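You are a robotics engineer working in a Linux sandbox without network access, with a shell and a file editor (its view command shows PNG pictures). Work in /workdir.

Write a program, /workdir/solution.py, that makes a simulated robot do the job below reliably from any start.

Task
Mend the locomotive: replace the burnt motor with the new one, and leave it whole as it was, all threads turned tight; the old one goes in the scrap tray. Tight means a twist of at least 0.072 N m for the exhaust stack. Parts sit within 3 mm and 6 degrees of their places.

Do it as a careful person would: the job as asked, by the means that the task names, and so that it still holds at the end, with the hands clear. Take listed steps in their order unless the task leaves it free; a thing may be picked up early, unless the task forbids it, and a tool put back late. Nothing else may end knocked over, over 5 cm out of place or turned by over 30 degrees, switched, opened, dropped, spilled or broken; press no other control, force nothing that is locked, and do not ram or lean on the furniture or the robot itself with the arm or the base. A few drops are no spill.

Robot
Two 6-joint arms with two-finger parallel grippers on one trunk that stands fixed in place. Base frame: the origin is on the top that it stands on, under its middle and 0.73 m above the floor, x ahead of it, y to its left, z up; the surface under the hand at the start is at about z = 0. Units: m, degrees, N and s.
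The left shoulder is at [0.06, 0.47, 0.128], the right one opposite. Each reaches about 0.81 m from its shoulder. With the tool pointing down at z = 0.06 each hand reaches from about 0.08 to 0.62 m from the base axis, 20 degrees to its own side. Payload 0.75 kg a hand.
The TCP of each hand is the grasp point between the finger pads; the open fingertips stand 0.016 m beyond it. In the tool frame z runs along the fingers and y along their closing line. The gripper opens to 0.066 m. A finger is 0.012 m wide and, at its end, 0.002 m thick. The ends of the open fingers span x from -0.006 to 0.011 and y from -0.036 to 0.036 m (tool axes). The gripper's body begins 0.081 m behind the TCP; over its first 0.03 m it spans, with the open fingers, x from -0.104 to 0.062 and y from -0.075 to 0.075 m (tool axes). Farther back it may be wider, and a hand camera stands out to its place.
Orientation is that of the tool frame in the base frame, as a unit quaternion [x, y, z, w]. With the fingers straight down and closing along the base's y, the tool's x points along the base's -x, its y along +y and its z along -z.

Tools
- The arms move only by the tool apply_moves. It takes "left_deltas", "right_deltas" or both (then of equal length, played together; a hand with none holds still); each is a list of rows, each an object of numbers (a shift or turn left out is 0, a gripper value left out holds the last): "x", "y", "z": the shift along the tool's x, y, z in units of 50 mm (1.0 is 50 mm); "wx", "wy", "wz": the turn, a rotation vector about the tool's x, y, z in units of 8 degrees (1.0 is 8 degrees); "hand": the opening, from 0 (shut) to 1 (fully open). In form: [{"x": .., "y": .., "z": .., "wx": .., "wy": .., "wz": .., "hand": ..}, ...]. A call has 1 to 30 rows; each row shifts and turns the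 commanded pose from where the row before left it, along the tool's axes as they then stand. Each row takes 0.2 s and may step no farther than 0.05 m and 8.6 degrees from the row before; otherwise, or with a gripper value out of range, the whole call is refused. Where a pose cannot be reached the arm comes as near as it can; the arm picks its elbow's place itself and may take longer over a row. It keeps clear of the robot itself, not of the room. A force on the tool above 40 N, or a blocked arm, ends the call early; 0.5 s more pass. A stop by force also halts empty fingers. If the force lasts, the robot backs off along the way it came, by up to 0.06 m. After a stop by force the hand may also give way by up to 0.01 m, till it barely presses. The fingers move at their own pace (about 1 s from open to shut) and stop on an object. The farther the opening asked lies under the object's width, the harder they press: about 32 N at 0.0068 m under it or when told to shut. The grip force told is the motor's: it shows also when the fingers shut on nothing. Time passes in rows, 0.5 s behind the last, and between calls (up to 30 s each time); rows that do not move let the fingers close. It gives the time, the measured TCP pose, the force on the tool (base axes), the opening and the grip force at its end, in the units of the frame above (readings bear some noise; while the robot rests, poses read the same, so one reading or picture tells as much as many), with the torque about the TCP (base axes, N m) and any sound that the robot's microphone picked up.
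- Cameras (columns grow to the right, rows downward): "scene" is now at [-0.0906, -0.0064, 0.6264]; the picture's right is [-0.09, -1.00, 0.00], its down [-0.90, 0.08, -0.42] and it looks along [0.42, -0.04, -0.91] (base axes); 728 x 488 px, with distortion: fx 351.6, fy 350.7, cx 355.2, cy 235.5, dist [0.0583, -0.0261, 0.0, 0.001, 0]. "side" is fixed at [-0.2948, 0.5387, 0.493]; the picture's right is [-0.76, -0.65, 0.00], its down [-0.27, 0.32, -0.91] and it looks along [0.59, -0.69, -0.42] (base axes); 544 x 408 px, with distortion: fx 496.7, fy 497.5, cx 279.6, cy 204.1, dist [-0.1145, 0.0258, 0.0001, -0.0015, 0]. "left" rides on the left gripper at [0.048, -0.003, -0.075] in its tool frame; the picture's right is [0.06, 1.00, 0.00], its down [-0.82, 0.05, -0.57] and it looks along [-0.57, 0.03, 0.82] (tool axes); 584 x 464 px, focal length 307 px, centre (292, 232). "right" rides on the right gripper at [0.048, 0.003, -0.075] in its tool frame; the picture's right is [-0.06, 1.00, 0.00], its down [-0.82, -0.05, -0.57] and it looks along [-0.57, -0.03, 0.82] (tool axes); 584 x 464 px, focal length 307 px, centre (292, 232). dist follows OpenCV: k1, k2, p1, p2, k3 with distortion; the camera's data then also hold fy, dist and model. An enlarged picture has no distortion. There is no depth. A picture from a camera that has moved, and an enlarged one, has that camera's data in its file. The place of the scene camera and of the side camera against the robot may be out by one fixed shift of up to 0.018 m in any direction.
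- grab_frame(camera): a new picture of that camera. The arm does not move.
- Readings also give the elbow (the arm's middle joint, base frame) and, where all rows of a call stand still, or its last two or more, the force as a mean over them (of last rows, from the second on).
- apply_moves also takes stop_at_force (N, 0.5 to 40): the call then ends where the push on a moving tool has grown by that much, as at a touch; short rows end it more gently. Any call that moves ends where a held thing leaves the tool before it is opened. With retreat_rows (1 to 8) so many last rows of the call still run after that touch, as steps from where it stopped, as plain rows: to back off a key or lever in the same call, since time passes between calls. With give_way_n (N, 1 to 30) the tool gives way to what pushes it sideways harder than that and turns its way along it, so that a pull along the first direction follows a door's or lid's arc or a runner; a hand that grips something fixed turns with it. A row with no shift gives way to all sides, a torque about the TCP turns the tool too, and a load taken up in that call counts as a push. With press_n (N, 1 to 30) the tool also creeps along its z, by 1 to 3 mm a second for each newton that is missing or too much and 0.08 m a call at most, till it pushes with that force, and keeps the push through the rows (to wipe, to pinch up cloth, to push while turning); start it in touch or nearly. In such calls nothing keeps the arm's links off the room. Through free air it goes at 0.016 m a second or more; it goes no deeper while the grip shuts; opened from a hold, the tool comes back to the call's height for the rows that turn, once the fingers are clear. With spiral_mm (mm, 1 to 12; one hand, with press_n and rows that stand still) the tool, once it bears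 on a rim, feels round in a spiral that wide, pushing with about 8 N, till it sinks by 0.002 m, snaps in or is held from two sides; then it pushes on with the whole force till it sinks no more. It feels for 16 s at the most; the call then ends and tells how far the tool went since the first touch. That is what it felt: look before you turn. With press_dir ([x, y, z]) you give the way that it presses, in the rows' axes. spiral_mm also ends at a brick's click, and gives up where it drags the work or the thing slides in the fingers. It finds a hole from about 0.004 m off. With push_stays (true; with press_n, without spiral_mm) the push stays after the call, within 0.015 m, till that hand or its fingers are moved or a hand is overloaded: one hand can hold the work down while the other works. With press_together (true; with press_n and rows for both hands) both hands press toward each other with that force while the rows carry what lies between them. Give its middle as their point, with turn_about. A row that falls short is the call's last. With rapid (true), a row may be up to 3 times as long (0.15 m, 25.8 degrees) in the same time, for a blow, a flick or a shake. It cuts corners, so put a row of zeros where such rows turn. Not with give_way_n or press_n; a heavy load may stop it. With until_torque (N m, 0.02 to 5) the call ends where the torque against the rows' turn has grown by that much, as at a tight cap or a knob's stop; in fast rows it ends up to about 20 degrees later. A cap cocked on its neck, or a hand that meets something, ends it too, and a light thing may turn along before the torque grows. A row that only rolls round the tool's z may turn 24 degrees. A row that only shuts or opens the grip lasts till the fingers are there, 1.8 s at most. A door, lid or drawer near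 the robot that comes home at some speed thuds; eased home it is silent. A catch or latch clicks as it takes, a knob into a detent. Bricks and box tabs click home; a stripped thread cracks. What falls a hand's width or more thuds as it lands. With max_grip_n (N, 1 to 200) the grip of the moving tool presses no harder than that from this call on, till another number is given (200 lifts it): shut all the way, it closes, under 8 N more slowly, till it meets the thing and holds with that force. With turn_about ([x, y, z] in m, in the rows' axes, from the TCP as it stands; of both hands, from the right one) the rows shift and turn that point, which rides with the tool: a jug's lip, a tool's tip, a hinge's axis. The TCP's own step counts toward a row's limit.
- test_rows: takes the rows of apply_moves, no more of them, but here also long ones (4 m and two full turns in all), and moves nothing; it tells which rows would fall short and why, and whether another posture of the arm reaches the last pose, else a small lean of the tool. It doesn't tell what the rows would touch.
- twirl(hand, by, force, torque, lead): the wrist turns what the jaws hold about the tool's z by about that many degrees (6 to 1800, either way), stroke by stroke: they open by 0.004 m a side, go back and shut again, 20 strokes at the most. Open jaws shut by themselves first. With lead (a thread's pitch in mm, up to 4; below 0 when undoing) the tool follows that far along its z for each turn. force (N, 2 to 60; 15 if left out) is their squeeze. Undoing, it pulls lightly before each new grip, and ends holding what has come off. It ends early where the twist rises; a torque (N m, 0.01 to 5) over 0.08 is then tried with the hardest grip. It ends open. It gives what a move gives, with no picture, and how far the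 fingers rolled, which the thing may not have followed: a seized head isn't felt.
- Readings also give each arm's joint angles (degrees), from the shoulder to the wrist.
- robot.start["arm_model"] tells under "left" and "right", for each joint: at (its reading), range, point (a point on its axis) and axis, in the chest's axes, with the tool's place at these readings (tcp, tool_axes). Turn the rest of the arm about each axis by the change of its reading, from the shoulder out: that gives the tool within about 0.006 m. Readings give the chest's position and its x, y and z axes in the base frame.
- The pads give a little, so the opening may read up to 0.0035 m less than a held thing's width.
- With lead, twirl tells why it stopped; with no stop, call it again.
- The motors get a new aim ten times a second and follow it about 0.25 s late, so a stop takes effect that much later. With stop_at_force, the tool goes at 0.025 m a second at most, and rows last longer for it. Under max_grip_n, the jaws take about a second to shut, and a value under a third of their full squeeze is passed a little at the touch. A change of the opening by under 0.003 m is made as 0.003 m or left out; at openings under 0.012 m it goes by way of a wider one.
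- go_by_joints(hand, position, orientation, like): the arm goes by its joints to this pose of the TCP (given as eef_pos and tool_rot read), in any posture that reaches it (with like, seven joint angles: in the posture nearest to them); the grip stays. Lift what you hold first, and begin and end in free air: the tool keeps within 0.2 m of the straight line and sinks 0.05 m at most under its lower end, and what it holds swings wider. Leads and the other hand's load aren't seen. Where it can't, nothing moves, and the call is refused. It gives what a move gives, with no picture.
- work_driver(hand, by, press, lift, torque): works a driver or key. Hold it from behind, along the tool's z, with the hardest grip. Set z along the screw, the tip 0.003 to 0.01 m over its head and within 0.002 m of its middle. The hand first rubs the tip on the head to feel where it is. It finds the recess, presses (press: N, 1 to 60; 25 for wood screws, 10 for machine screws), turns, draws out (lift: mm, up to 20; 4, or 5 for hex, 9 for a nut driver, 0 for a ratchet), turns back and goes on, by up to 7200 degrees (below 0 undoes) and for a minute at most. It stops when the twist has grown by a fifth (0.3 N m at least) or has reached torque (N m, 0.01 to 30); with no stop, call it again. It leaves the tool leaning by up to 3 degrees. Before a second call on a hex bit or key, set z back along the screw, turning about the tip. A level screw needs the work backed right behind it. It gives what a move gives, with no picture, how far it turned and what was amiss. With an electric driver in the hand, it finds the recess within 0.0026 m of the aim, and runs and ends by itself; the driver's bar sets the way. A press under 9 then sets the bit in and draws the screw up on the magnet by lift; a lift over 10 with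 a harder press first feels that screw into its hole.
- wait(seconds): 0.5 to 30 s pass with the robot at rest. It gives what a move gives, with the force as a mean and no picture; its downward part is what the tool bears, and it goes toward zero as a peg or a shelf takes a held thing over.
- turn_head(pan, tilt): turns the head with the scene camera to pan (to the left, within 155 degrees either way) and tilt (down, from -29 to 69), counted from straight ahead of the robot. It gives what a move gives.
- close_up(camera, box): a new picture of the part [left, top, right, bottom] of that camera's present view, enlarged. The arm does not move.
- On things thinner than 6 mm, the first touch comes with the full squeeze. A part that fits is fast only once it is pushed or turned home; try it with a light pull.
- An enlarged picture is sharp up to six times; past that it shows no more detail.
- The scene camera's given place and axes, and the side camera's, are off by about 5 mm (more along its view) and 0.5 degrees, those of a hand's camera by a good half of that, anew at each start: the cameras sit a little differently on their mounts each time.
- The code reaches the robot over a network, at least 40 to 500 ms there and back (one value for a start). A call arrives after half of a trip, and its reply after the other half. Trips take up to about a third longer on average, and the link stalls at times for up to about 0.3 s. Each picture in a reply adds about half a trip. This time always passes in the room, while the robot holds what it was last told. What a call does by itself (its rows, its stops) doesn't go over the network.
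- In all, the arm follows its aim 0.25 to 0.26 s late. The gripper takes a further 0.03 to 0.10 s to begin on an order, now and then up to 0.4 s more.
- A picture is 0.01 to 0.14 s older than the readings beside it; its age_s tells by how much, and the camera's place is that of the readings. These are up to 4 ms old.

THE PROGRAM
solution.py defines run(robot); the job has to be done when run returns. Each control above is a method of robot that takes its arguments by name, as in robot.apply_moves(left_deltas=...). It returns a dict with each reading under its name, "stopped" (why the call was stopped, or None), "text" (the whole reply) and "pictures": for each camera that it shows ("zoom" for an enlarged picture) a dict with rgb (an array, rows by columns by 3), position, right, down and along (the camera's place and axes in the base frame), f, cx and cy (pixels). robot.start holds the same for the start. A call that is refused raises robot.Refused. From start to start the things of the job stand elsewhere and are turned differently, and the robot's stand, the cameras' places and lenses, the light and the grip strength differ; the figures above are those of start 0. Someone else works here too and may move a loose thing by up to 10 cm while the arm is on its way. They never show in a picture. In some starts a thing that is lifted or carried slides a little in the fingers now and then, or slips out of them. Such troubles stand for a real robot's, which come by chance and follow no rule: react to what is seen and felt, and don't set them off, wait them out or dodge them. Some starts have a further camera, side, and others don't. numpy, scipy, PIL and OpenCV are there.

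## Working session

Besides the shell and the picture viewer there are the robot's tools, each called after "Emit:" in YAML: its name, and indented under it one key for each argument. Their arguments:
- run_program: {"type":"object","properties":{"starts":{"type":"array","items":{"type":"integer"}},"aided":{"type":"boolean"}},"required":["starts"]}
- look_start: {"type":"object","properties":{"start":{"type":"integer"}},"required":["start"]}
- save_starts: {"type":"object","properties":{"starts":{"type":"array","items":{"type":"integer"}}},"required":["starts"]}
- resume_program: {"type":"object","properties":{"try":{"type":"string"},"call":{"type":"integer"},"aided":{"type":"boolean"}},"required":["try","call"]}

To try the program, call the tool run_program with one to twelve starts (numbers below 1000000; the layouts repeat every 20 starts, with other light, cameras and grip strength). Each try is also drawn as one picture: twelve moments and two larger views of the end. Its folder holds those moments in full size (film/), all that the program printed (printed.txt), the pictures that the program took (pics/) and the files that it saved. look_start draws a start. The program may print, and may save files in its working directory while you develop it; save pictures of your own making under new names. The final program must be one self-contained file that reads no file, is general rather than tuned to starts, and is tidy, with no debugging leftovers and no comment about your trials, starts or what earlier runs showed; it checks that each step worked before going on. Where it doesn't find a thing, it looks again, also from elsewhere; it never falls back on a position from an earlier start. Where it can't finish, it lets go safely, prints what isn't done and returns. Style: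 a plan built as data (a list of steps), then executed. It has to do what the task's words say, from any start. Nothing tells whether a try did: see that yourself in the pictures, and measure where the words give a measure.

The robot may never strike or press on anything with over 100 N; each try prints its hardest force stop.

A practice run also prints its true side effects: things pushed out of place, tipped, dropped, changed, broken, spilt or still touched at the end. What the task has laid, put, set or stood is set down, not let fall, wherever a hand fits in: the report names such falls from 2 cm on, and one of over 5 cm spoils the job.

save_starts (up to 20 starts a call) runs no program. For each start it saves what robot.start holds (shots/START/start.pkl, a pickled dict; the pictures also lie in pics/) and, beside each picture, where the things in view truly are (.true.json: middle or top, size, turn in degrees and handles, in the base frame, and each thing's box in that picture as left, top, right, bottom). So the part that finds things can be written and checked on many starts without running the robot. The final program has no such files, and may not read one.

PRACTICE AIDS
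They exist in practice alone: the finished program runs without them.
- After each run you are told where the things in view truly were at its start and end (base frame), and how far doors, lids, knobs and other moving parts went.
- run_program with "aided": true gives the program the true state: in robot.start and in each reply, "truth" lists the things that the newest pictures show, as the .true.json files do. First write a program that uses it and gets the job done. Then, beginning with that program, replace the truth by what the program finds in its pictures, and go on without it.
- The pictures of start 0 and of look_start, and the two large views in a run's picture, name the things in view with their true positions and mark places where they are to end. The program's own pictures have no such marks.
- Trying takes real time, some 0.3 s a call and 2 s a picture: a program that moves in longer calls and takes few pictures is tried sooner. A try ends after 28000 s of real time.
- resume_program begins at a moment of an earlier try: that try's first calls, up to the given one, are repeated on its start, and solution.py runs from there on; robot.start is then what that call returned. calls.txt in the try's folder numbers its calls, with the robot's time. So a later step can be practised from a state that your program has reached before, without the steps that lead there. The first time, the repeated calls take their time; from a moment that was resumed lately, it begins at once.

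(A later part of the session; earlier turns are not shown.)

```bash
cd /workdir; cat src/c_vision.py
```

```text
# --------------------------------------------------------------------------------- vision

Fit = namedtuple("Fit", "pose score colour seen")
WAYS = 12


def ramp(x, low, high):
    return np.clip((x - low) / (high - low), 0, 1)


class View:
    """One picture. camera is its pose in the base frame; screens are (shape, pose, margin) in the way."""

    def __init__(self, picture, camera=None):
        rgb, self.f = picture["rgb"], picture["f"]
        self.centre = np.array([picture["cx"], picture["cy"]]) - 0.5
        if picture.get("dist") is not None:
            K = np.array([[self.f, 0, self.centre[0]], [0, self.f, self.centre[1]], [0, 0, 1]])
            lens = K.copy()
            lens[1, 1] = picture["fy"]
            rgb = cv2.undistort(rgb, lens, np.array(picture["dist"]), None, K)
        self.camera = told_camera(picture) if camera is None else camera
        self.rgb, self.size = rgb, np.array(rgb.shape[1::-1])
        self.image = cv2.GaussianBlur(rgb.astype(np.float32), (0, 0), 0.7)
        self.screens, self.maps = [], {}

    def project(self, points):
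        return self.pixels(carry(inv(self.camera), points))

    def pixels(self, local):
        return local[..., :2] / np.maximum(local[..., 2:], MM) * self.f + self.centre

    def on_level(self, pixel, z):
        """Where the ray through a pixel meets the level z."""
        ray = self.camera[:3, :3] @ np.r_[(np.asarray(pixel) - self.centre) / self.f, 1]
        return self.camera[:3, 3] + ray * (z - self.camera[2, 3]) / ray[2]

    def in_sight(self, points, screens):
        pixel = self.project(points)
        ok = ((pixel > 3) & (pixel < self.size - 4)).all(1)
        for shape, T, margin in screens:
            back = inv(T)
            ok[ok] = ~shape.hides(carry(back, self.camera[:3, 3]), carry(back, points[ok]), margin)
        return ok

    def shows(self, shape, T, points):
        """Which points of the shape at T are in the picture and in plain sight."""
        return self.in_sight(carry(T, points), [(shape, T, -0.15 * MM)] + self.screens)

    def outline(self, shape, T, step=4.0):
        points, ways = shape.edge_points(carry(inv(T), self.camera[:3, 3]), step / self.f)
        ok = self.shows(shape, T, points)
        return points[ok], ways[ok], len(ok)

    def colour(self, name):
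        """How much each pixel looks like a named colour, 0 to 1."""
        if name not in self.maps:
            r, g, b = cv2.split(cv2.GaussianBlur(self.image, (0, 0), 1.0) + 6)
            self.maps[name] = COLOURS[name](r, g, b).astype(np.float32)
        return self.maps[name]

    def edge_distance(self):
        """For each of a dozen directions, how far each pixel is from an edge that runs that way."""
        if "edges" not in self.maps:
            image = cv2.GaussianBlur(self.image, (0, 0), 0.7)
            level = cv2.GaussianBlur(norm(image, axis=2), (0, 0), 1.5) + 60
            dx, dy = (cv2.Sobel(image, cv2.CV_32F, *d) / 8 / level[..., None] for d in ((1, 0), (0, 1)))
            xx, yy, xy = (dx * dx).sum(2), (dy * dy).sum(2), (dx * dy).sum(2)
            angle, strength = 0.5 * np.arctan2(2 * xy, xx - yy), np.sqrt(xx + yy) * 10000
            found = cv2.Canny((strength * np.cos(angle)).astype(np.int16), (strength * np.sin(angle)).astype(np.int16),
                              200, 380, L2gradient=True) > 0
            turn = angle / np.pi * WAYS
            self.maps["edges"] = np.stack([cv2.distanceTransform(
                (~(found & (abs((turn - k + WAYS / 2) % WAYS - WAYS / 2) < 1.1))).astype(np.uint8), cv2.DIST_L2, 3)
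                for k in range(WAYS)]).clip(0, 99)
        return self.maps["edges"]

    def nearest_edges(self, pixel, normal, reach):
        """How far along each normal the likeliest edge lies, and how clear it is."""
        offset = np.arange(-reach - 1, reach + 1.01, 0.5)
        along = normal[:, ::-1] * [1, -1]
        profile = 0
        for k in range(-2, 3):
            at = ((pixel + k * along)[:, None] + offset[:, None] * normal[:, None]).astype(np.float32)
            profile = profile + cv2.remap(self.image, at, None, cv2.INTER_LINEAR, borderMode=cv2.BORDER_REPLICATE) / 5
        slope, offset = norm(profile[:, 2:] - profile[:, :-2], axis=2), offset[1:-1]
        contrast = slope / (norm(profile[:, 1:-1], axis=2) + 60)
        peak = (slope[:, 1:-1] >= slope[:, :-2]) & (slope[:, 1:-1] > slope[:, 2:])
        merit = peak * np.minimum(contrast[:, 1:-1], 0.08) * np.exp(-0.5 * (offset[1:-1] / (0.6 * reach)) ** 2)
        row, i = np.arange(len(pixel)), merit.argmax(1) + 1
        a, b, c = slope[row, i - 1], slope[row, i], slope[row, i + 1]
        fine = 0.5 * np.clip(0.5 * (a - c) / np.minimum(a - 2 * b + c, -1e-6), -1, 1)
        return offset[i] + fine, ramp(contrast[row, i], 0.015, 0.055) * peak.any(1)

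    def painted(self, shape, T, count=900):
        """Points on the faces in sight, by colour."""
        if not len(shape.paint):
            return {}
        points, paint = shape.face_points(count)
        ok = self.shows(shape, T, points)
        return {name: points[ok & (paint == name)] for name in COLOURS if (ok & (paint == name)).any()}

    def colour_match(self, painted, local):
        """The share of the painted points that show their colour, for each pose in the camera's frame."""
        total, count = np.zeros(len(local)), 0
        for name, points in painted.items():
            pixel = self.pixels(points @ local[:, :3, :3].transpose(0, 2, 1) + local[:, None, :3, 3])
            u, v = np.clip(pixel.round().astype(int), 0, self.size - 1).transpose(2, 0, 1)
            total += self.colour(name)[v, u].sum(1)
            count += len(points)
        return total / count if count else total + 1

    def refine(self, shape, T, guess, unsure, reaches=(6, 4, 3, 2, 2)):
        """Pulls the shape's edges onto those of the picture, from T on and not far from the guess."""
        pivot = guess @ pose(shape.middle)
        to_camera, firm = inv(self.camera), 1 / unsure ** 2
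        for reach in reaches:
            points, ways, wanted = self.outline(shape, T)
            if len(points) < 12:
                return Fit(T, 0.0, 0.0, 0.0)
            pixel = self.project(carry(T, points))
            normal = unit(self.project(carry(T, points + 0.1 * MM * ways)) - pixel)[:, ::-1] * [-1, 1]
            offset, clear = self.nearest_edges(pixel, normal, reach)
            target = pixel + offset[:, None] * normal
            for k in range(5):
                world = carry(T, points)
                local = carry(to_camera, world)
                miss = ((self.pixels(local) - target) * normal).sum(1)
                pull = np.c_[normal, -(normal * local[:, :2]).sum(1) / local[:, 2]] * self.f / local[:, 2:]
                pull = pull @ to_camera[:3, :3] @ pivot[:3, :3]
                J = np.c_[pull, np.cross(carry(inv(pivot), world), pull)]
                scale = max(0.6, 0.35 * reach * 0.8 ** k)
                weight = clear / (1 + (miss / scale) ** 2) ** 2 / (8 * scale ** 2)
                strayed = untwist(inv(pivot) @ T @ inv(guess) @ pivot)
                step = np.linalg.solve(J.T @ (J * weight[:, None]) + np.diag(firm), J.T @ (weight * miss) + firm * strayed)
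                T = pivot @ twist(-step) @ inv(pivot) @ T
        colour = self.colour_match(self.painted(shape, T), (to_camera @ T)[None])[0]
        return Fit(T, np.mean((clear > 0.3) & (abs(miss) < 1)), colour, len(points) / wanted)

    def rough_places(self, shape, guess, unsure, keep):
        """A few likely poses round the guess, by a search that narrows from coarse to fine."""
        points, ways, _ = self.outline(shape, guess, 3.0)
        if len(points) < 12:
            return []
        thin = np.linspace(0, len(points) - 1, min(len(points), 180)).astype(int)
        points, ways = points[thin], ways[thin]
        painted = self.painted(shape, guess, 250)
        pivot = guess @ pose(shape.middle)
        before, after = inv(self.camera) @ pivot, inv(pivot) @ guess
        distance, rng = self.edge_distance(), np.random.default_rng(0)
        depth, radius = norm(before[:3, 3]), norm(points - shape.middle, axis=1).mean()
        per_pixel = depth / self.f * np.r_[1, 1, 1, np.full(3, 1 / radius)]
        per_pixel[2] *= min(3, depth / radius)
        trials = np.vstack([np.zeros(6), rng.normal(size=(3000, 6)) * unsure])
        blur = np.clip(np.sort(unsure / per_pixel)[-2] * 0.4, 3, 16)
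        while True:
            moves = np.tile(np.eye(4), (len(trials), 1, 1))
            moves[:, :3, :3], moves[:, :3, 3] = Rotation.from_rotvec(trials[:, 3:]).as_matrix(), trials[:, :3]
            local = before @ moves @ after
            turn = local[:, :3, :3].transpose(0, 2, 1).astype(np.float32)
            at = points.astype(np.float32) @ turn + local[:, None, :3, 3].astype(np.float32)
            along = ways.astype(np.float32) @ turn
            run = along[..., :2] * at[..., 2:] - at[..., :2] * along[..., 2:]
            way = np.round(np.arctan2(run[..., 0], -run[..., 1]) / np.pi * WAYS).astype(int) % WAYS
            u, v = np.clip(self.pixels(at).round().astype(int), 0, self.size - 1).transpose(2, 0, 1)
            merit = (1 / (1 + (distance[way, v, u] / blur) ** 2)).mean(1) + 0.6 * self.colour_match(painted, local)
            merit -= 0.002 * ((trials / unsure) ** 2).sum(1)
            order, best = np.argsort(-merit), []
            while len(order) and len(best) < (keep if blur <= 2 else 20):
                best.append(trials[order[0]])
                order = order[norm((trials[order] - best[-1]) / per_pixel, axis=1) > 1.5 * blur]
            if blur <= 2:
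                return [pivot @ twist(v) @ after for v in best]
            jitter = np.minimum(per_pixel * blur * 0.6, unsure * 0.5)
            trials = np.vstack([best, np.repeat(best, 60, 0) + rng.normal(size=(60 * len(best), 6)) * jitter])
            blur = max(2, blur * 0.7)

    def locate(self, shape, guess, unsure, keep=4, shakes=12):
        """The best fit of the shape near the guess; unsure is along and about the shape's axes."""
        middle, rng = pose(shape.middle), np.random.default_rng(0)

        def worth(fit):
            return merit_of(fit) - 0.004 * np.sum((untwist(inv(guess @ middle) @ fit.pose @ middle) / unsure) ** 2)

        starts = [guess] + self.rough_places(shape, guess, unsure, keep)
        best = max((self.refine(shape, T, guess, unsure) for T in starts), key=worth)
        for _ in range(shakes):
            pivot = best.pose @ middle
            nearer = unit(inv(pivot)[:3] @ self.camera[:, 3]) * rng.normal() * unsure[2]
            shake = untwist(inv(pivot) @ guess @ middle) * [0, 0, 0, 1, 1, 0] + np.r_[nearer, 0, 0, 0]
            shake += rng.normal(size=6) * np.minimum(unsure, spread(0.7, 0.7, 1, 0.5))
            best = max(best, self.refine(shape, pivot @ twist(shake) @ inv(middle), guess, unsure), key=worth)
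        return best

    def sweep(self, shape, place, radius, yaws=range(0, 360, 45)):
        """The best fit of the shape standing within about that radius of a place, turned any way."""
        unsure = spread(radius / 2 / MM, 5, 1, 16)
        return max((self.locate(shape, pose(place, spin("z", yaw)), unsure, 2, 0) for yaw in yaws), key=merit_of)

    def patches(self, colour, level):
        """The places on that level of the patches of a colour, the largest first."""
        mask = cv2.morphologyEx((self.colour(colour) > 0.5).astype(np.uint8), cv2.MORPH_CLOSE, np.ones((5, 5)))
        _, _, stats, centres = cv2.connectedComponentsWithStats(mask)
        return [self.on_level(centres[k], level) * [1, 1, 0] for k in 1 + np.argsort(-stats[1:, 4]) if stats[k, 4] > 40]

    def paper_foot(self):
        """Points along the line where, going away from the robot, the wood gives way to paper or wall."""
        x, y = np.meshgrid(np.arange(0.15, 0.85, 0.005), np.arange(-0.45, 0.45, 0.01))
        table = np.c_[x.ravel(), y.ravel(), np.zeros(x.size)]
        seen = self.in_sight(table, self.screens).reshape(x.shape)
        pixel = self.project(table).astype(np.float32).reshape(*x.shape, 2)
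        red, _, blue = cv2.split(cv2.remap(self.image, pixel, None, cv2.INTER_LINEAR) + 1)
        wood = seen & (x < 0.4)
        pale = seen & (blue / red > 1.25 * np.median((blue / red)[wood])) & (red > 0.6 * np.median(red[wood]))
        pale = cv2.morphologyEx(pale.astype(np.uint8), cv2.MORPH_OPEN, np.ones((3, 3)))
        foot = grey_opening(np.where(pale.any(1), x[0, pale.argmax(1)], x.max()), 15)
        return np.c_[foot, y[:, 0], np.zeros(len(y))]


def merit_of(fit):
    return fit.score + 0.5 * fit.colour


def told_camera(picture):
    axes = np.c_[picture["right"], picture["down"], picture["along"]]
    return pose(picture["position"], Rotation.from_matrix(axes).as_matrix())


COLOURS = {
    "yellow": lambda r, g, b: ramp(b / r, 0.42, 0.27) * ramp(g / r, 0.35, 0.48) * ramp(r, 40, 70),
    "red": lambda r, g, b: ramp(g / r, 0.55, 0.38) * ramp(b / g, 0.5, 0.7) * ramp(r, 30, 50),
    "green": lambda r, g, b: ramp(g / r, 1.05, 1.3) * ramp(g / b, 1.0, 1.2),
    "blue": lambda r, g, b: ramp(b / r, 1.1, 1.4) * ramp(b / g, 1.0, 1.2),
    "pale": lambda r, g, b: ramp(b / r, 0.55, 0.7) * ramp(r, 70, 110) * ramp(b / r, 1.4, 1.2),
    "black": lambda r, g, b: ramp(r + g + b, 260, 160),
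}
```

```bash
cd /workdir; cat src/d_things.py src/f_bench.py
```

```text
# --------------------------------------------------------------------------------- things

LOCO, TRAY, REST = "locomotive", "scrap tray", "motor rest"
STACK, BONNET, BATTERY, CLIP = "exhaust stack", "engine bonnet", "battery pack", "motor clip"
OLD_MOTOR, NEW_MOTOR = "burnt motor", "new motor"


def fingers(width):
    """What the fingers hide from the hand's camera, in the tool's frame."""
    blade = np.array([[10.3, 0, 16.2], [0, 0, 16.2], [10.3, 2, 16.2], [0, 2, 16.2], [16.2, 16, -15], [-12, 16, -15],
                      [-23.5, 6, -48], [-23.5, 30, -48], [16, 6, -20]])
    carriage = np.array([[16.2, 8, -15], [16.2, 17, -15], [27, 4, -50], [27, 45, -50], [0, 4, -70], [0, 45, -70],
                         [-20, 6, -45], [29, 4, -62], [29, 45, -62]])
    apart = [0, width / 2 / MM, 0]
    return Shape(coloured(None, both_sides(blade + apart, carriage + apart)))


def finger_edges(width):
    line = np.array([[15.75, 15.95, -15], [10.05, 1.72, 16], [10.05, -0.13, 16], [0.05, -0.13, 16], [-20.55, 5.6, -40]])
    return Shape([], both_sides(line + [0, width / 2 / MM, 0]))


def chassis():
    roof = [(40 * u, 111 - 7 * u * u) for u in np.linspace(-1, 1, 9)] + [(40, 102), (-40, 102)]
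    cab = [box(-92, -40, -37, 37, 38, 76.5)] + both_sides(box(-92, -87, 32, 37, 76.5, 102), box(-45, -40, 32, 37, 76.5, 102))
    cradle = (both_sides(bevelled(-22, 22, 14.5, 18, 38, 46.1, 1.2), *both_ends(bevelled(10.5, 14.5, 18, 22.5, 38, 46.1, 1.5)))
              + both_ends(bevelled(20, 23.3, -15.6, 15.6, 38, 44.4, 1.2)))
    blocks = both_sides(*both_ends(bevelled(48, 58.5, 15, 24.5, 38, 45, 2.5)))
    post = [lathe(68, (5, 38), (5, 80)), lathe(68, (2.9, 80), (2.9, 95.5), (1.9, 98))]
    return Shape(coloured("grey", [box(-95, 95, -38, 38, 33.5, 38)] + post) + coloured("yellow", cab)
                 + coloured("pale", [prism(-95, -39, roof), box(48, 55, -9, 9, 38, 54)])
                 + coloured("red", both_ends(box(95, 99, -38, 38, 12, 38)))
                 + coloured("black", both_ends(box(99, 108, -9, 9, 20, 31)))
                 + coloured("dark", cradle, [22, 0, 0]) + coloured("dark", blocks, [26, 0, 0]))


def motor(can, cap):
    flank = np.linspace(-1, 1, 7) * np.arcsin(11 / 14)
    body = [(side * 14 * np.cos(a), 11 + 14 * np.sin(a)) for side in (1, -1) for a in flank]
    worm = [(4.6 * np.cos(a), 11 + 4.6 * np.sin(a)) for a in np.arange(16) * np.pi / 8]
    return Shape([(can, prism(-20, 14, body)), (cap, prism(14, 20, body))]
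                 + coloured("brass", [prism(-40, -23.6, worm)] + both_sides(box(20, 25.4, 3.5, 6.5, 10, 12))))


def clip():
    return Shape(coloured("pale", [box(-30.1, 30.1, -22.5, 22.5, 23, 26)]
                          + both_sides(bevelled(-27.8, 27.8, 16.5, 20.1, 26, 30.5, 1.2), box(-10, 10, 18.5, 22.4, 0, 23))
                          + both_ends(bevelled(26.5, 30.1, -20.1, 20.1, 26, 30.5, 1.2))))


def closed(ring):
    return np.vstack([ring, ring[:1]])


SHAPES = {
    LOCO: chassis(),
    TRAY: Shape(coloured("red", [box(-61, 61, -46, 46, 0, 4)] + both_sides(box(-65, 65, 46, 50, 0, 26))
                         + both_ends(box(61, 65, -50, 50, 0, 26)))),
    REST: Shape(coloured("blue", [box(-55, 55, -35, 35, 0, 6)] + both_sides(box(-30, 30, 17, 23, 6, 10)))),
    STACK: Shape(coloured("black", [lathe(0, (9.7, 0), (9.7, 19), (5, 22.3)), lathe(0, (5, 22.3), (5, 36))])),
    BONNET: Shape([("yellow", box(-62, 62, -28, 28, 0, 54))], [closed(lathe(42, (4.3, 54.1)))]),
    BATTERY: Shape([("green", np.vstack([box(-26, 26, -16, 16, 2, 14), box(-24, 24, -14, 14, 0, 16)]))],
                   both_sides(*[np.array([[-24, y, 16.1], [24, y, 16.1]]) for y in (5.0, 5.6)])),
    CLIP: clip(),
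    OLD_MOTOR: motor("brown", "black"),
    NEW_MOTOR: motor("pale", "blue"),
}


Part = namedtuple("Part", "seat grip width opening squeeze entry leeway")


def part(seat, grip, width, opening, squeeze, entry, leeway=(6, 5, 6, 6)):
    """Where a part sits in the locomotive, how it is held, how far over its seat it meets its guides,
    and how far it may be out of place in the fingers."""
    return Part(pose(np.array(seat) * MM), pose(np.array(grip) * MM, pointing_down(180)),
                width * MM, opening * MM, squeeze, entry * MM, spread(*leeway))


PARTS = {
    STACK: part(seat=(68, 0, 92), grip=(0, 0, 21), width=19.4, opening=32, squeeze=30, entry=6, leeway=(1.8, 5, 2.5, 90)),
    BONNET: part(seat=(26, 0, 38), grip=(-2, 0, 44), width=56, opening=66, squeeze=22, entry=9),
    BATTERY: part(seat=(22, 0, 64), grip=(-3, 0, 22), width=32, opening=48, squeeze=20, entry=4.5),
    CLIP: part(seat=(22, 0, 38), grip=(-3, 0, 32), width=45, opening=60, squeeze=32, entry=8),
    OLD_MOTOR: part(seat=(22, 0, 38), grip=(-3, 0, 25.5), width=28, opening=40, squeeze=22, entry=6.4),
    NEW_MOTOR: part(seat=(22, 0, 38), grip=(-3, 0, 25.5), width=28, opening=40, squeeze=22, entry=6.4),
}
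THREAD_LENGTH = 5 * MM


@cache
def locomotive(fitted):
    """The locomotive with those of its parts that can show."""
    showing = [name for name in fitted if name in (BONNET, STACK) or BONNET not in fitted]
    return joined([(SHAPES[LOCO], np.eye(4))] + [(SHAPES[name], PARTS[name].seat) for name in showing])


def hand_boxes(opening):
    """The room that the fingers, their rail and the cameras' boom take, in the tool's frame."""
    half = opening / 2 / MM
    return [box(-12, 17, -half - 16, half + 16, -15, 16) * MM, box(-24, 30, -half - 32, half + 32, -48, -15) * MM,
            box(-40, 40, -77, 77, -250, -60) * MM, box(-104, 62, -28, 28, -250, -75) * MM]


POLE = lathe(0, (50, 10), *[(30, z) for z in range(40, 450, 40)], sides=10) * MM


# ---------------------------------------------------------------------------------- bench

class Bench:
    """Where the things were last seen, and the room between them."""

    def __init__(self):
        self.at = {}
        self.fitted = (OLD_MOTOR, CLIP, BATTERY, BONNET, STACK)
        self.paper = np.zeros((0, 3))

    def shape(self, name):
        return locomotive(self.fitted) if name == LOCO else SHAPES[name]

    def seat(self, name):
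        return self.at[LOCO] @ PARTS[name].seat

    def owner(self, name):
        return LOCO if name in self.fitted else name

    def where(self, name):
        return self.seat(name) if name in self.fitted else self.at[name]

    def take(self, name):
        self.fitted = tuple(other for other in self.fitted if other != name)
        self.at.pop(name, None)

    def put(self, name, T):
        self.take(name)
        self.at[name] = T

    def fit(self, name):
        self.take(name)
        self.fitted += (name,)

    def bears(self, name, T):
        """Whether a pose is over a thing's footprint."""
        return (abs((inv(self.at[name]) @ T)[:2, 3]) < self.shape(name).corners.max(0)[:2]).all()

    def move(self, name, T):
        """Notes a thing's new place; parts that lie on it go along."""
        if name in self.at and name not in PARTS:
            shift = T @ inv(self.at[name])
            self.at.update({part: shift @ place for part, place in self.at.items() if part in PARTS and self.bears(name, place)})
        self.at[name] = T

    def screens(self, but=None, margin=1.5 * MM):
        return [(self.shape(name), T, margin) for name, T in self.at.items() if name != but]

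    def things(self, but=None):
        return np.vstack([carry(T, shape.skin) for shape, T, _ in self.screens(but)] + [np.zeros((1, 3))])

    def obstacles(self, but=None):
        """Points on the things, on the robot's pole and on the leaflet, which leans back from its foot."""
        return np.vstack([self.things(but), POLE] + [self.paper + [0.36 * z, 0, z] for z in np.arange(0, 0.3, 0.03)])

    def highest(self, A, B):
        """The height of the tallest thing near the way from one pose to another."""
        points, way = self.things() - A[:3, 3] * [1, 1, 0], B[:2, 3] - A[:2, 3]
        along = np.clip(points[:, :2] @ way / (way @ way + 1e-9), 0, 1)
        return points[norm(points[:, :2] - along[:, None] * way, axis=1) < 0.085, 2].max(initial=0)


def clearance(obstacles, T, boxes):
    """How near the obstacles come to the boxes, which are given in the frame T."""
    points = carry(inv(T), obstacles)
    return min(norm(np.maximum(np.maximum(b.min(0) - points, points - b.max(0)), 0), axis=1).min() for b in boxes)
```

```bash
cd /workdir; cat src/e_arm.py
```

```text
# ----------------------------------------------------------------------------------- arms

JOINTS = [0, 1, 3, 4, 5, 6]
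FULL_OPENING = 0.066
FRICTION_PLAY = np.radians([0.2, 1.1, 0.35, 0.22, 0.3, 0.22])
BIAS_SPREAD = np.radians([1.0, 1.0, 1.2, 2.0, 2.0, 3.0, 1.5, 2.0, 4.0, 4.0])
MOUNT_SPREAD = np.r_[np.array([0.6, 0.15, 0.3]) * MM, np.radians([0.4, 0.4, 0.4])]
FINGERTIPS = pose([0, 0, 0.016])
STILL = {"x": 0.0}


class Link:
    """The robot, its newest readings, and whether a catch has been heard."""

    def __init__(self, robot):
        self.robot, self.reading, self.snapped = robot, robot.start, False

    def call(self, name, **arguments):
        try:
            reply = getattr(self.robot, name)(**arguments)
        except self.robot.Refused as refusal:
            raise Trouble(f"{name} was refused: {refusal}") from refusal
        if "left_eef_pos" in reply:
            self.reading = reply
        heard = reply["text"].partition("heard:")[2].partition("\n")[0]
        self.snapped |= "snap" in heard or "click" in heard
        return reply

    def picture(self, camera, window=None):
        if window is None:
            return self.call("grab_frame", camera=camera)["pictures"][camera]
        return self.call("close_up", camera=camera, box=[float(side) for side in window])["pictures"]["zoom"]

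    def framed(self, camera, points, margin):
        """A picture of just the part of the view that holds these points, given in the camera's frame."""
        whole = self.robot.start["pictures"][camera]
        size = np.array(whole["rgb"].shape[1::-1])
        depth = np.maximum(points[:, 2:], 0.02)
        pixel = points[:, :2] / depth * whole["f"] + [whole["cx"], whole["cy"]]
        pad = margin / depth * whole["f"]
        low, high = np.clip((pixel - pad).min(0), 0, size), np.clip((pixel + pad).max(0), 0, size)
        half = size / 2 * max(((high - low) / size).max(), 0.25)
        if half[0] > 0.45 * size[0]:
            return self.picture(camera)
        middle = np.clip((low + high) / 2, half, size - half)
        return self.picture(camera, np.r_[middle - half, middle + half])


class Arm:
    """One arm: where its tool truly is, and moves that allow for the friction in its joints."""

    def __init__(self, link, side):
        self.link, self.side = link, side
        start = link.robot.start
        model, chest = start["arm_model"][side], np.array(start["chest position"]).round(3)
        self.home = np.radians(model["at"])[JOINTS]
        self.limits = np.radians(model["range"])[JOINTS]
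        self.pivots, self.axes = np.array(model["point"])[JOINTS] + chest, unit(np.array(model["axis"])[JOINTS])
        self.sense = np.sign(self.axes[0, 2])
        self.home_tool = pose(model["tcp"] + chest, Rotation.from_matrix(np.transpose(model["tool_axes"])).as_matrix())
        self.mount = inv(self.home_tool) @ told_camera(start["pictures"][side])
        self.bias, self.calibrated = np.zeros(len(BIAS_SPREAD)), False
        self.lag = np.array([-FRICTION_PLAY, FRICTION_PLAY])
        self.q = self.home
        self.read()
        self.aim = self.q

    def __getitem__(self, name):
        return self.link.reading[f"{self.side}_{name}"]

    @property
    def width(self):
        return self["gripper_width"]

    @property
    def tool(self):
        return self.true_tool(self.q)

    def bearing(self, T):
        """The heading from the shoulder to a pose."""
        away = T[:2, 3] - self.pivots[0, :2]
        return np.degrees(np.arctan2(away[1], away[0]))

    def chain(self, q):
        """The tool's pose at these joint angles, with each joint's axis and pivot."""
        T, axes, pivots = np.eye(4), [], []
        turns = Rotation.from_rotvec(self.axes * (q - self.home)[:, None]).as_matrix()
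        for turn, axis, pivot in zip(turns, self.axes, self.pivots):
            axes.append(T[:3, :3] @ axis)
            pivots.append(T[:3, :3] @ pivot + T[:3, 3])
            T = T @ pose(pivot - turn @ pivot, turn)
        return T @ self.home_tool, np.array(axes), np.array(pivots)

    def bend(self, q, bias):
        """How far the joints truly stand from their readings: fixed offsets and sag under the hand's weight."""
        _, axes, pivots = self.chain(q)
        lever = np.cross(pivots[5] - pivots, axes)[:, 2]
        return bias[:6] + np.r_[0, bias[6:], 0] * lever

    def true_tool(self, q, bias=None):
        return self.chain(q + self.bend(q, self.bias if bias is None else bias))[0]

    def solve(self, target, q):
        """Joint angles near q that put the tool's reading at the target, and how far they miss it."""
        for _ in range(40):
            T, axes, pivots = self.chain(q)
            miss = np.r_[target[:3, 3] - T[:3, 3], Rotation.from_matrix(target[:3, :3] @ T[:3, :3].T).as_rotvec()]
            if abs(miss).max() < 1e-5:
                break
            J = np.c_[np.cross(axes, T[:3, 3] - pivots), axes].T
            step = np.linalg.solve(J.T @ J + 1e-5 * np.eye(6), J.T @ miss)
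            q = q + step * min(1, 0.4 / abs(step).max())
        return q, abs(miss).max()

    def joints_for(self, target, near=None):
        """The readings at which the tool truly is at the target, or None if it is out of reach."""
        if near is None:
            bearing = self.bearing(target)
            near = np.radians([self.sense * bearing, 10, 70, 0, 100, self.sense * wrap(bearing - heading(target) - 180)])
        q, miss = self.solve(target, near)
        q = q - self.bend(q - self.bend(q, self.bias), self.bias)
        inside = (q > self.limits[:, 0] + 0.03).all() and (q < self.limits[:, 1] - 0.03).all() and q[2] > 0.2
        return q if miss < 1e-3 and inside else None

    def reaches(self, T, rise=0.035):
        """Whether the tool can be at this pose and a little over it, with room to spare in its joints."""
        joints = [self.joints_for(shifted(T, z=z)) for z in (0, rise)]
        return all(q is not None and abs(q[5]) < 2.9 and q[2] > 0.33 for q in joints)

    def elbow_room(self, obstacles, T):
        """How near the obstacles come to the arm's links when the hand is over T."""
        shoulder = pose(self.pivots[0] * [1, 1, 0], spin("z", self.bearing(T)))
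        return clearance(obstacles, shoulder, [box(0, norm(T[:2, 3] - shoulder[:2, 3]), -0.03, 0.03, 0.16, 0.5)])

    def stretched(self, T):
        """The pose itself if it is in reach, else with the fingers leaning as far outward as it takes."""
        across = spin("z", self.bearing(T))[:, 1]
        leaning = [pose(T[:3, 3], Rotation.from_rotvec(-across * a).as_matrix() @ T[:3, :3]) for a in np.arange(0, 0.5, 0.04)]
        return next((A for A in leaning if self.reaches(A, 0)), T)

    def read(self):
        told = pose(self["eef_pos"], Rotation.from_quat(self["tool_rot"]).as_matrix())
        self.q = self.solve(told, np.radians(self["joint angles"])[JOINTS])[0]

    def call(self, name, **arguments):
        reply = self.link.call(name, **arguments)
        self.read()
        return reply

    def send(self, rows, **options):
        stopped = self.call("apply_moves", **{f"{self.side}_deltas": rows}, **options)["stopped"]
        if stopped:
            self.aim = self.q
        return stopped

    def path(self, targets, pace):
        """Joint angles along straight lines through the targets, a row apart."""
        here, path = self.tool, [self.q]
        for target in targets:
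            end = self.joints_for(target)
            if end is None:
                raise Trouble(f"the {self.side} hand cannot reach that far")
            roll = np.degrees(end[5] - path[-1][5]) * self.sense
            unrolled = target @ pose(turn=spin("z", -roll))
            distance, angle = gap(here, unrolled)
            count = int(np.ceil(max(distance / pace, (angle + abs(roll)) / min(7.0, 600 * pace), 1e-3)))
            for t in np.arange(1, count + 1) / count:
                path.append(self.joints_for(blend(here, unrolled, t) @ pose(turn=spin("z", roll * t)), path[-1]))
                if path[-1] is None:
                    raise Trouble(f"the {self.side} hand cannot get there in a straight line")
            here = target
        return path

    def aim_at(self, aims, rest=0, opening=None, **options):
        """Sends the motors' aim through these joint angles. Tells why the call was stopped, if it was."""
        poses = [self.chain(q)[0] for q in [self.aim, *aims]]
        rows = [row for A, B in zip(poses, poses[1:]) for row in rows_between(A, B)] + [STILL] * rest
        if opening is not None:
            rows[0] = dict(rows[0], hand=float(opening / FULL_OPENING))
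        self.aim = aims[-1]
        for k in range(0, len(rows), 30):
            stopped = self.send(rows[k:k + 30], **options)
            if stopped:
                return stopped
        return None

    def follow(self, path, opening=None, learn=True):
        """Leads each joint along the path by what its friction takes, and learns that from where it ends."""
        mark, way, aims = path[0].copy(), np.zeros(6), []
        for q, ahead in zip(path, path[1:] + path[-1:]):
            moving = abs(ahead - mark) > np.radians(0.02)
            turned = moving & (np.sign(ahead - mark) != way)
            way[moving], mark[moving] = np.sign(ahead - mark)[moving], ahead[moving]
            if q is not path[0] or turned.any():
                aims.append(q + np.select([way < 0, way > 0], self.lag, self.lag.mean(0)))
        stopped = self.aim_at(aims + aims[-1:] * 2 + [path[-1] + self.lag.mean(0)], opening=opening)
        if stopped:
            raise Trouble(f"the {self.side} hand was stopped: {stopped}")
        if learn:
            short = np.clip(path[-1] - self.q, -FRICTION_PLAY, FRICTION_PLAY) * (way != 0)
            self.lag += short * np.where([way < 0, way > 0], 0.7, 0.35)
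            play = np.clip((self.lag[1] - self.lag[0]) / 2, 0.4 * FRICTION_PLAY, 2 * FRICTION_PLAY)
            self.lag = self.lag.mean(0) + [-play, play]

    def relax(self):
        """Puts each joint's aim midway in its play, where it neither pushes nor creeps."""
        self.aim_at([self.q + self.lag.mean(0)])

    def go(self, *targets, pace=0.03, opening=None, learn=True):
        self.follow(self.path(targets, pace), opening, learn)

    def settle(self, target, within, depth=0.0):
        """Creeps till the point at that depth along the fingers is about within that distance of its place."""
        point = np.array([0, 0, depth])
        for slack in within + np.arange(20) * 0.08 * MM:
            miss, angle = carry(target, point) - carry(self.tool, point), gap(self.tool, target)[1]
            if angle > 1.0 + slack / MM / 3 or norm(miss) > 5 * MM:
                self.go(target, pace=0.003)
            elif norm(miss[:2]) > slack or abs(miss[2]) > slack + 1 * MM:
                T, axes, pivots = self.chain(self.q)
                turns = np.linalg.solve(np.cross(axes, carry(T, point) - pivots)[:3].T, miss)
                self.aim_at([self.aim + np.r_[0.7 * turns, 0, 0, 0]])
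            else:
                return
        raise Trouble(f"the {self.side} hand does not get to its place")

    def nodded(self, q, drop):
        """The joint angles at which the shoulder alone has lowered the tool by about so much."""
        return q + np.eye(6)[1] * drop / norm(self.chain(q)[0][:2, 3] - self.pivots[1, :2])

    def bear_down(self, step):
        """Nods the shoulder's aim down by a step. Tells how far the tool sank and what it then bears."""
        height = self.tool[2, 3]
        if self.aim_at([self.nodded(self.aim, step)], rest=3):
            raise Trouble(f"the {self.side} hand met something hard")
        return height - self.tool[2, 3], self["mean force"][2]

    def lower(self, most):
        """Lowers the tool by the shoulder alone till it is held up."""
        floor = self.tool[2, 3] - most
        self.aim_at([np.where(np.arange(6) == 1, self.q + self.lag[1], self.aim)], rest=3)
        free, stalled = self["mean force"][2], 0
        while self.tool[2, 3] > floor:
            sank, load = self.bear_down(2 * MM)
            free, stalled = (min(free + 1, load), 0) if sank > 1 * MM else (free, stalled + 1)
            if stalled >= 5 or stalled >= 2 and load > free + 7:
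                return
        raise Trouble(f"the {self.side} hand met nothing to set its load on")

    def press(self, most):
        """Bears down harder and harder till a catch snaps in, or the fingers slide; tells whether one did."""
        floor = self.tool[2, 3] - 4 * MM
        for _ in range(16):
            if self.link.snapped or self.bear_down(2 * MM)[1] > most or self.tool[2, 3] < floor:
                break
        return self.link.snapped

    def roll(self, to, step=20.0, **options):
        """Rolls the wrist to that many degrees, counted clockwise from above. Tells whether a twist ended it."""
        end = np.r_[self.aim[:5], np.radians(to) * self.sense]
        count = int(np.ceil(np.degrees(abs(end[5] - self.aim[5])) / step + 1e-6))
        rows = [{"wz": float(np.degrees(end[5] - self.aim[5]) * self.sense / count / 8)}] * count
        self.aim = end
        stopped = self.send(rows, **options)
        if stopped and "torque" not in stopped:
            raise Trouble(f"the {self.side} hand was stopped: {stopped}")
        return bool(stopped)

    def wring(self, enough):
        """Rolls on by small steps till the twist is enough; tells whether it has come to that."""
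        twists = [0.0] * 3
        for to in np.arange(np.degrees(self.aim[5]) * self.sense + 3, 170, 2)[:16]:
            self.roll(to)
            twists.append(self["torque"][2])
            if np.mean(twists[-3:]) > enough:
                return True
        return False

    def open(self, opening):
        self.send([{"hand": float(opening / FULL_OPENING)}])

    def shut(self, force):
        if self.send([{"hand": 0.0}, STILL], max_grip_n=force):
            self.send([{"hand": 0.0}, STILL], max_grip_n=force)

    def view(self, points=None, margin=0.012):
        """A picture from the hand's camera, enlarged round these points of the base frame."""
        if points is None:
            picture = self.link.picture(self.side)
        else:
            picture = self.link.framed(self.side, carry(inv(self.tool @ self.mount), points), margin)
        view = View(picture, self.tool @ self.mount)
        view.screens = [(fingers(self.width), self.tool, 0.7 * MM)]
        return view

    def find_camera(self):
        """Finds how the camera sits on its mount from where the open fingers show."""
        view = View(self.link.picture(self.side), self.mount)
        fit = view.locate(finger_edges(self.width), np.eye(4), spread(3, 3, 0.3, 0.3))
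        if fit.score > 0.85:
            self.mount = inv(fit.pose) @ self.mount
        return fit.score > 0.85

    def calibrate(self, sightings, mount, unsure):
        """Learns the joints' offsets and the camera's seat from (joints, pose seen) of one thing on the table."""
        seen = self.true_tool(sightings[-1][0]) @ self.mount @ sightings[-1][1]

        def parts(x):
            stand = pose(np.r_[seen[:2, 3] + x[16:18], 0], spin("z", heading(seen) + np.degrees(x[18])))
            return x[:10], FINGERTIPS @ twist(x[10:16]) @ inv(FINGERTIPS) @ mount, stand

        def misfit(x):
            bias, camera, stand = parts(x)
            misses = [untwist(inv(stand) @ self.true_tool(q, bias) @ camera @ T) / unsure for q, T in sightings]
            return np.concatenate(misses + [x[:10] / BIAS_SPREAD, x[10:16] / MOUNT_SPREAD])

        found = least_squares(misfit, np.r_[self.bias, np.zeros(9)], loss="soft_l1", f_scale=2.0, x_scale=0.01)
        self.bias, self.mount, stand = parts(found.x)
        return stand, np.sqrt(np.mean(found.fun ** 2))


def rows_between(A, B):
    distance, angle = gap(A, B)
    count = int(np.ceil(max(distance / 0.048, angle / 8.3, 1e-3)))
    steps = [untwist(inv(blend(A, B, k / count)) @ blend(A, B, (k + 1) / count)) for k in range(count)]
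    return [dict(zip(("x", "y", "z", "wx", "wy", "wz"), np.r_[v[:3] / 0.05, np.degrees(v[3:]) / 8].tolist()))
            for v in steps]
```

```bash
cd /workdir; sed -n 1,330p src/g_job.py
```

```text
# ------------------------------------------------------------------------------------ job

WILD, ROUGH, FINE = spread(12, 6, 2, 4), spread(10, 3.5, 1, 4), spread(1.5, 1, 0.4, 0.7)
IN_FINGERS = np.r_[np.array([2.5, 0.5, 2.5]) * MM, np.radians([1.0, 4.0, 0.8])]
SLID = IN_FINGERS * [3, 1, 3, 1, 4, 1]
VANTAGE = {LOCO: (0.03, 0.18), TRAY: (0.04, 0.16), REST: (0.02, 0.14), BONNET: (0.01, 0.13)}
HALF_TURN = pose(turn=spin("z", 180))
REACH = (0.21, 0.59)
SWING = 150
STROKE_LEAD = 0.8 * MM


def convincing(fit):
    return fit.score > 0.4 and fit.colour > 0.2 and merit_of(fit) > 0.75


class Job:
    def __init__(self, robot):
        self.link, self.bench = Link(robot), Bench()
        self.arms = [Arm(self.link, side) for side in ("right", "left")]
        self.arm, self.held, self.in_hand = self.arms[0], None, None

    # Moving about

    def load(self):
        return [carry(self.in_hand, SHAPES[self.held].corners)] if self.held else []

    def roomy(self, T, margin=0.012):
        boxes = hand_boxes(self.arm.width if self.held else FULL_OPENING) + self.load()
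        return self.arm.joints_for(T) is not None and clearance(self.bench.obstacles(), T, boxes) > margin

    def travel(self, target, opening=None):
        """Up, over whatever stands between, and down."""
        here = self.arm.tool
        hang = max([FINGERTIPS[2, 3]] + [corners[:, 2].max() for corners in self.load()])
        height = self.bench.highest(here, target) + hang + 0.014
        over = [self.arm.stretched(shifted(T, z=height - T[2, 3])) for T in (here, target) if T[2, 3] < height]
        self.arm.go(*over, target, opening=opening)

    def withdraw(self):
        place = self.arm.pivots[0] * [1, 0.85, 0] + [0.22, 0, 0.26]
        target = pose(place, pointing_down(self.arm.bearing(pose(place))))
        if gap(self.arm.tool, target)[0] > 0.03:
            self.travel(target, opening=None if self.held else FULL_OPENING)

    def use(self, arm):
        if arm is not self.arm:
            self.withdraw()
            self.arm = arm
        if not arm.calibrated:
            self.calibrate()

    def nearer_arm(self, name):
        return min(self.arms, key=lambda arm: norm(self.bench.where(name)[:2, 3] - arm.pivots[0, :2]))

    def worker(self):
        """The arm that reaches every seat of the locomotive."""
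        for arm in self.arms:
            if all(arm.reaches(self.bench.seat(name) @ part.grip) for name, part in PARTS.items()):
                return arm
        raise Trouble("neither hand reaches all of the locomotive")

    # Finding things

    def note(self, name, fit):
        """Keeps a convincing fit; a thing that looks the same from both ends keeps its heading."""
        if not convincing(fit):
            return False
        T, before = fit.pose, self.bench.at.get(name)
        if name == STACK:
            T = T @ pose(turn=spin("z", heading(before) - heading(T)))
        elif name in (TRAY, REST, BONNET, BATTERY, CLIP) and before is not None and T[:3, 0] @ before[:3, 0] < 0:
            T = T @ HALF_TURN
        self.bench.move(name, T)
        return True

    def screen(self, view, name):
        """Tells the view what may stand in front of the thing."""
        view.screens = self.bench.screens(but=name) + [(fingers(arm.width), arm.tool, 0.7 * MM) for arm in self.arms]
        if self.held not in (None, name):
            view.screens.append((SHAPES[self.held], self.arm.tool @ self.in_hand, 1.5 * MM))
        return view

    def sight(self, name, unsure, view=None):
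        """Looks for a thing about where it was, with the hand's camera."""
        shape, guess = self.bench.shape(name), self.bench.at[name]
        view = view or self.arm.view(carry(guess, shape.corners), 0.006 + 2.5 * unsure[0])
        guess = level(guess) if lean(guess) < 3 else guess
        return self.note(name, self.screen(view, name).locate(shape, guess, unsure))

    def sweep(self, name, view):
        place = self.bench.at[name][:3, 3] * [1, 1, 0]
        return self.note(name, self.screen(view, name).sweep(self.bench.shape(name), place, 0.11))

    def search(self, name):
        """Looks for a thing round where it was, with the scene camera."""
        self.withdraw()
        camera = told_camera(self.link.picture("scene"))
        picture = self.link.framed("scene", carry(inv(camera), self.bench.at[name][None, :3, 3]), 0.14)
        return self.sweep(name, View(picture))

    def vantage(self, name):
        back, height = VANTAGE.get(name, (0.0, 0.095))
        for turn in (0, 180, 90, -90):
            for side in (-0.1, 0.1) if self.held == BONNET else (0,):
                for extra in (0, 0.04):
                    T = pose(self.bench.at[name][:3, 3], spin("z", heading(self.bench.at[name]) + turn))
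                    T = self.arm.stretched(T @ pose([back + extra, side, height + extra], pointing_down(180)))
                    if self.roomy(T):
                        return T
        raise Trouble(f"the {self.arm.side} hand cannot get over the {name}")

    def find(self, name):
        """Brings the hand over a thing and sees where it is, looking farther afield if it has moved."""
        for _ in range(4):
            before = self.bench.at[name]
            self.travel(self.vantage(name), opening=None if self.held else FULL_OPENING)
            self.check_hold()
            if self.sight(name, ROUGH if self.arm.calibrated else WILD) or self.sweep(name, self.arm.view()):
                distance, angle = gap(before, self.bench.at[name])
                if distance < 0.02 and angle < 15:
                    return
            elif not self.search(name):
                break
        raise Trouble(f"the {name} was not found")

    def survey(self):
        """Clears the view, and finds the things and the leaflet with the scene camera."""
        self.stand_clear()
        for pan in (None, 0, 25, -25):
            if pan is not None:
                self.link.call("turn_head", pan=pan, tilt=60)
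            view = View(self.link.picture("scene"))
            for name, colour, height in ((LOCO, "yellow", 0.07), (TRAY, "red", 0.01), (REST, "blue", 0.006)):
                for place in [p for p in view.patches(colour, height) if 0 < p[0] < 0.65 and abs(p[1]) < 0.55][:3]:
                    if name not in self.bench.at:
                        self.note(name, self.screen(view, name).sweep(self.bench.shape(name), place, 0.04))
            if all(name in self.bench.at for name in (LOCO, TRAY, REST)):
                break
        else:
            raise Trouble("the locomotive, the tray and the motor's rest were not all found")
        view.screens = self.bench.screens(margin=8 * MM)
        self.bench.paper = view.paper_foot()
        for name in (TRAY, REST):
            T = self.bench.at[name]
            if abs(wrap(heading(T) - self.nearer_arm(name).bearing(T))) < 90:
                self.bench.at[name] = T @ HALF_TURN
        self.bench.at[NEW_MOTOR] = self.bench.at[REST]
        self.search(NEW_MOTOR)

    def calibrate(self):
        """Learns how the arm's readings are out, from looks at one thing with the wrist turned this way and that."""
        arm = self.arm
        name, unsure = (LOCO, spread(0.5, 0.5, 0.25, 0.2)) if arm is self.arms[0] else (REST, spread(0.6, 0.8, 0.5, 0.2))
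        arm.find_camera()
        mount, sightings = arm.mount, []
        self.find(name)
        for roll, back, side, rise in ((0, 0, 0, 0.02), (-70, 0, 0.03, 0), (0, 0.06, 0, 0), (70, 0, -0.03, 0),
                                       (-70, 0.03, -0.03, 0.02), (70, 0.03, 0.03, 0.02), (0, 0.04, 0.04, 0.04)):
            T = self.bench.at[name]
            T = pose(T[:3, 3] * [1, 1, 0], spin("z", arm.bearing(T))) @ pose([-back, side, VANTAGE[name][1] + rise])
            T = T @ pose(turn=spin("z", roll)) @ pose([-0.02, 0, 0], pointing_down(0))
            if not self.roomy(T):
                continue
            self.travel(T)
            if not self.sight(name, WILD):
                sightings = []
                self.find(name)
                continue
            sightings.append((arm.q, inv(arm.tool @ arm.mount) @ self.bench.at[name]))
            stand, misfit = arm.calibrate(sightings, mount, unsure)
            self.bench.move(name, stand)
            if len(sightings) >= 4 and misfit < 0.3 * len(sightings):
                arm.calibrated = True
                return
        raise Trouble(f"the {arm.side} arm could not be set true")

    # Handling parts

    def check_hold(self, view=None):
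        """Makes sure that the part is still in the fingers; given a view, sees how it sits in them."""
        name = self.held
        if name and self.arm.width < PARTS[name].width - 5 * MM:
            raise Trouble(f"the {name} slipped out of the fingers")
        if name and view:
            self.screen(view, name)
            near, far = (view.locate(SHAPES[name], self.arm.tool @ self.in_hand, unsure) for unsure in (IN_FINGERS, SLID))
            fit = far if merit_of(far) > merit_of(near) + 0.05 else near
            if not convincing(fit):
                raise Trouble(f"the {name} does not show in the fingers")
            self.in_hand = inv(self.arm.tool) @ fit.pose

    def well_held(self):
        part = PARTS[self.held]
        return (abs(untwist(self.in_hand @ part.grip)) < part.leeway).all()

    def hold(self, name, grip):
        """Notes that the fingers have the part; they square it across their closing line."""
        seen = untwist(inv(grip) @ inv(self.bench.where(name)) @ self.arm.tool)
        self.held, self.in_hand = name, inv(grip @ twist(seen * [1, 0, 1, 0, 1, 0]))
        self.bench.take(name)

    def lose_hold(self):
        self.bench.put(self.held, self.arm.tool @ self.in_hand)
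        self.held = None

    def over_seat(self):
        """How far the held part is over its seat."""
        return (inv(self.bench.seat(self.held)) @ self.arm.tool @ self.in_hand)[2, 3]

    def choose(self, name, first):
        """An arm and a grip that can take the part as it lies: that arm and the usual grip, if they can."""
        part, obstacles = PARTS[name], self.bench.obstacles(but=self.bench.owner(name))
        obstacles = obstacles[obstacles[:, 2] > 0.012]
        grips = [pose(turn=spin("z", turn)) @ part.grip for turn in (range(0, 360, 30) if name == STACK else (0, 180))]
        for arm in sorted(self.arms, key=lambda arm: arm is not first):
            for grip in grips:
                T = self.bench.where(name) @ grip
                if arm.reaches(T) and clearance(obstacles, T, hand_boxes(part.opening)) > 2 * MM:
                    return arm, grip
        raise Trouble(f"neither hand can get at the {name}")

    def reach_for(self, name, grip):
        """Brings the open fingers to the part's sides."""
        owner = self.bench.owner(name)
        self.travel(shifted(self.bench.where(name) @ grip, z=0.033), opening=PARTS[name].opening)
        if not self.sight(owner, FINE):
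            raise Trouble(f"the {owner} is not where it was")
        self.arm.go(self.bench.where(name) @ grip, pace=0.005)
        self.arm.settle(self.bench.where(name) @ grip, (0.5 if name == STACK else 0.9) * MM)

    def grasp(self, name):
        self.arm.shut(PARTS[name].squeeze)
        if abs(self.arm.width + 1 * MM - PARTS[name].width) > 3 * MM:
            raise Trouble(f"the fingers did not close on the {name}")

    def comes_off(self):
        """Pulls lightly at the held part and tells whether the locomotive stays behind; if not, lets it down again."""
        start, stand, before = self.arm.tool, self.bench.at[LOCO], self.over_seat()
        self.arm.go(shifted(start, z=0.011), pace=0.003, learn=False)
        free = self.sight(LOCO, spread(2, 4, 2, 1)) and self.over_seat() > before + 4 * MM
        self.bench.move(LOCO, stand)
        if not free:
            self.arm.go(start, pace=0.003, learn=False)
            self.bench.fit(self.held)
            self.held = None
        return free

    def lift(self):
        self.arm.go(shifted(self.arm.tool, z=0.02), pace=0.006)
        self.check_hold(self.arm.view())

    def pick(self, name, first):
        """Takes a part up, with that arm if it can."""
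        arm, _ = self.choose(name, first)
        self.use(arm)
        self.find(self.bench.owner(name))
        arm, grip = self.choose(name, first)
        if arm is not self.arm:
            raise Trouble(f"the {name} has moved out of the {self.arm.side} hand's reach")
        if name == STACK:
            self.bench.at[name], grip = self.bench.at[name] @ grip @ inv(PARTS[name].grip), PARTS[name].grip
        self.reach_for(name, grip)
        self.grasp(name)
        self.hold(name, grip)
        if name not in (CLIP, STACK) or gap(self.bench.seat(name), self.arm.tool @ self.in_hand)[0] > 0.01:
            self.arm.go(shifted(self.arm.tool, z=0.011), pace=0.003, learn=False)
        elif not self.comes_off():
            raise Trouble(f"the {name} does not come off")
        self.lift()

    def fetch(self, name, arm):
        """Gets a part well into that arm's hand, if need be by putting it down and taking it anew."""
        for _ in range(3):
            if self.held != name:
                self.pick(name, arm)
            if self.arm is arm and self.well_held():
                return
            self.park(arm)
        raise Trouble(f"the {name} does not come to sit well in the {arm.side} hand")

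    def release(self):
        name = self.held
        self.arm.relax()
        self.lose_hold()
        self.arm.open(PARTS[name].opening)
        self.arm.go(shifted(self.arm.tool, z=0.035), pace=0.008)

    def set_down(self, place):
        self.travel(shifted(place @ inv(self.in_hand), z=0.006))
        self.check_hold()
        self.arm.lower(0.025)
        self.release()

    def free_spot(self, name, taker):
        """A clear place on the table for the held part, near at hand, where that arm can take it again."""
        obstacles, here, grip = self.bench.obstacles(), self.arm.tool, inv(self.in_hand)
        hands = [(self.arm, grip), (taker, PARTS[name].grip)]
        boxes, spots = hand_boxes(PARTS[name].opening), []
        for x, y in product(np.arange(0.02, 0.55, 0.015), np.arange(-0.44, 0.45, 0.015)):
            spans = [norm([x, y] - arm.pivots[0, :2]) for arm, _ in hands]
            if REACH[0] < min(spans) and max(spans) < REACH[1]:
                cost = norm([x, y] - here[:2, 3]) + 3 * max(0, max(spans) - 0.48)
                spots += [(cost + 0.0005 * abs(wrap(yaw + heading(grip) - heading(here))), x, y, yaw)
                          for yaw in range(0, 360, 30)]

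        def rooms(T):
            yield clearance(obstacles, T, [SHAPES[name].corners]) - 0.008
            for arm, hold in hands:
                yield clearance(obstacles, T @ hold, boxes)
                yield arm.elbow_room(obstacles, T)
            high = [shifted(A, z=0.17 - A[2, 3]) for A in (here, T @ grip)]
            for t in (0.5, 0.75, 1):
                yield clearance(obstacles, blend(*high, t), boxes)
            yield float(all(arm.reaches(T @ hold) for arm, hold in hands))

        best, most = None, 0.008
        for _, x, y, yaw in sorted(spots):
            T = pose([x, y, 0], spin("z", yaw))
            if all(room > most for room in rooms(T)):
                best, most = T, min(rooms(T))
                if most > 0.027:
                    break
        if best is None:
            raise Trouble(f"there is no room to put the {name} down")
        return best

    def park(self, taker):
        self.set_down(self.free_spot(self.held, taker))
```

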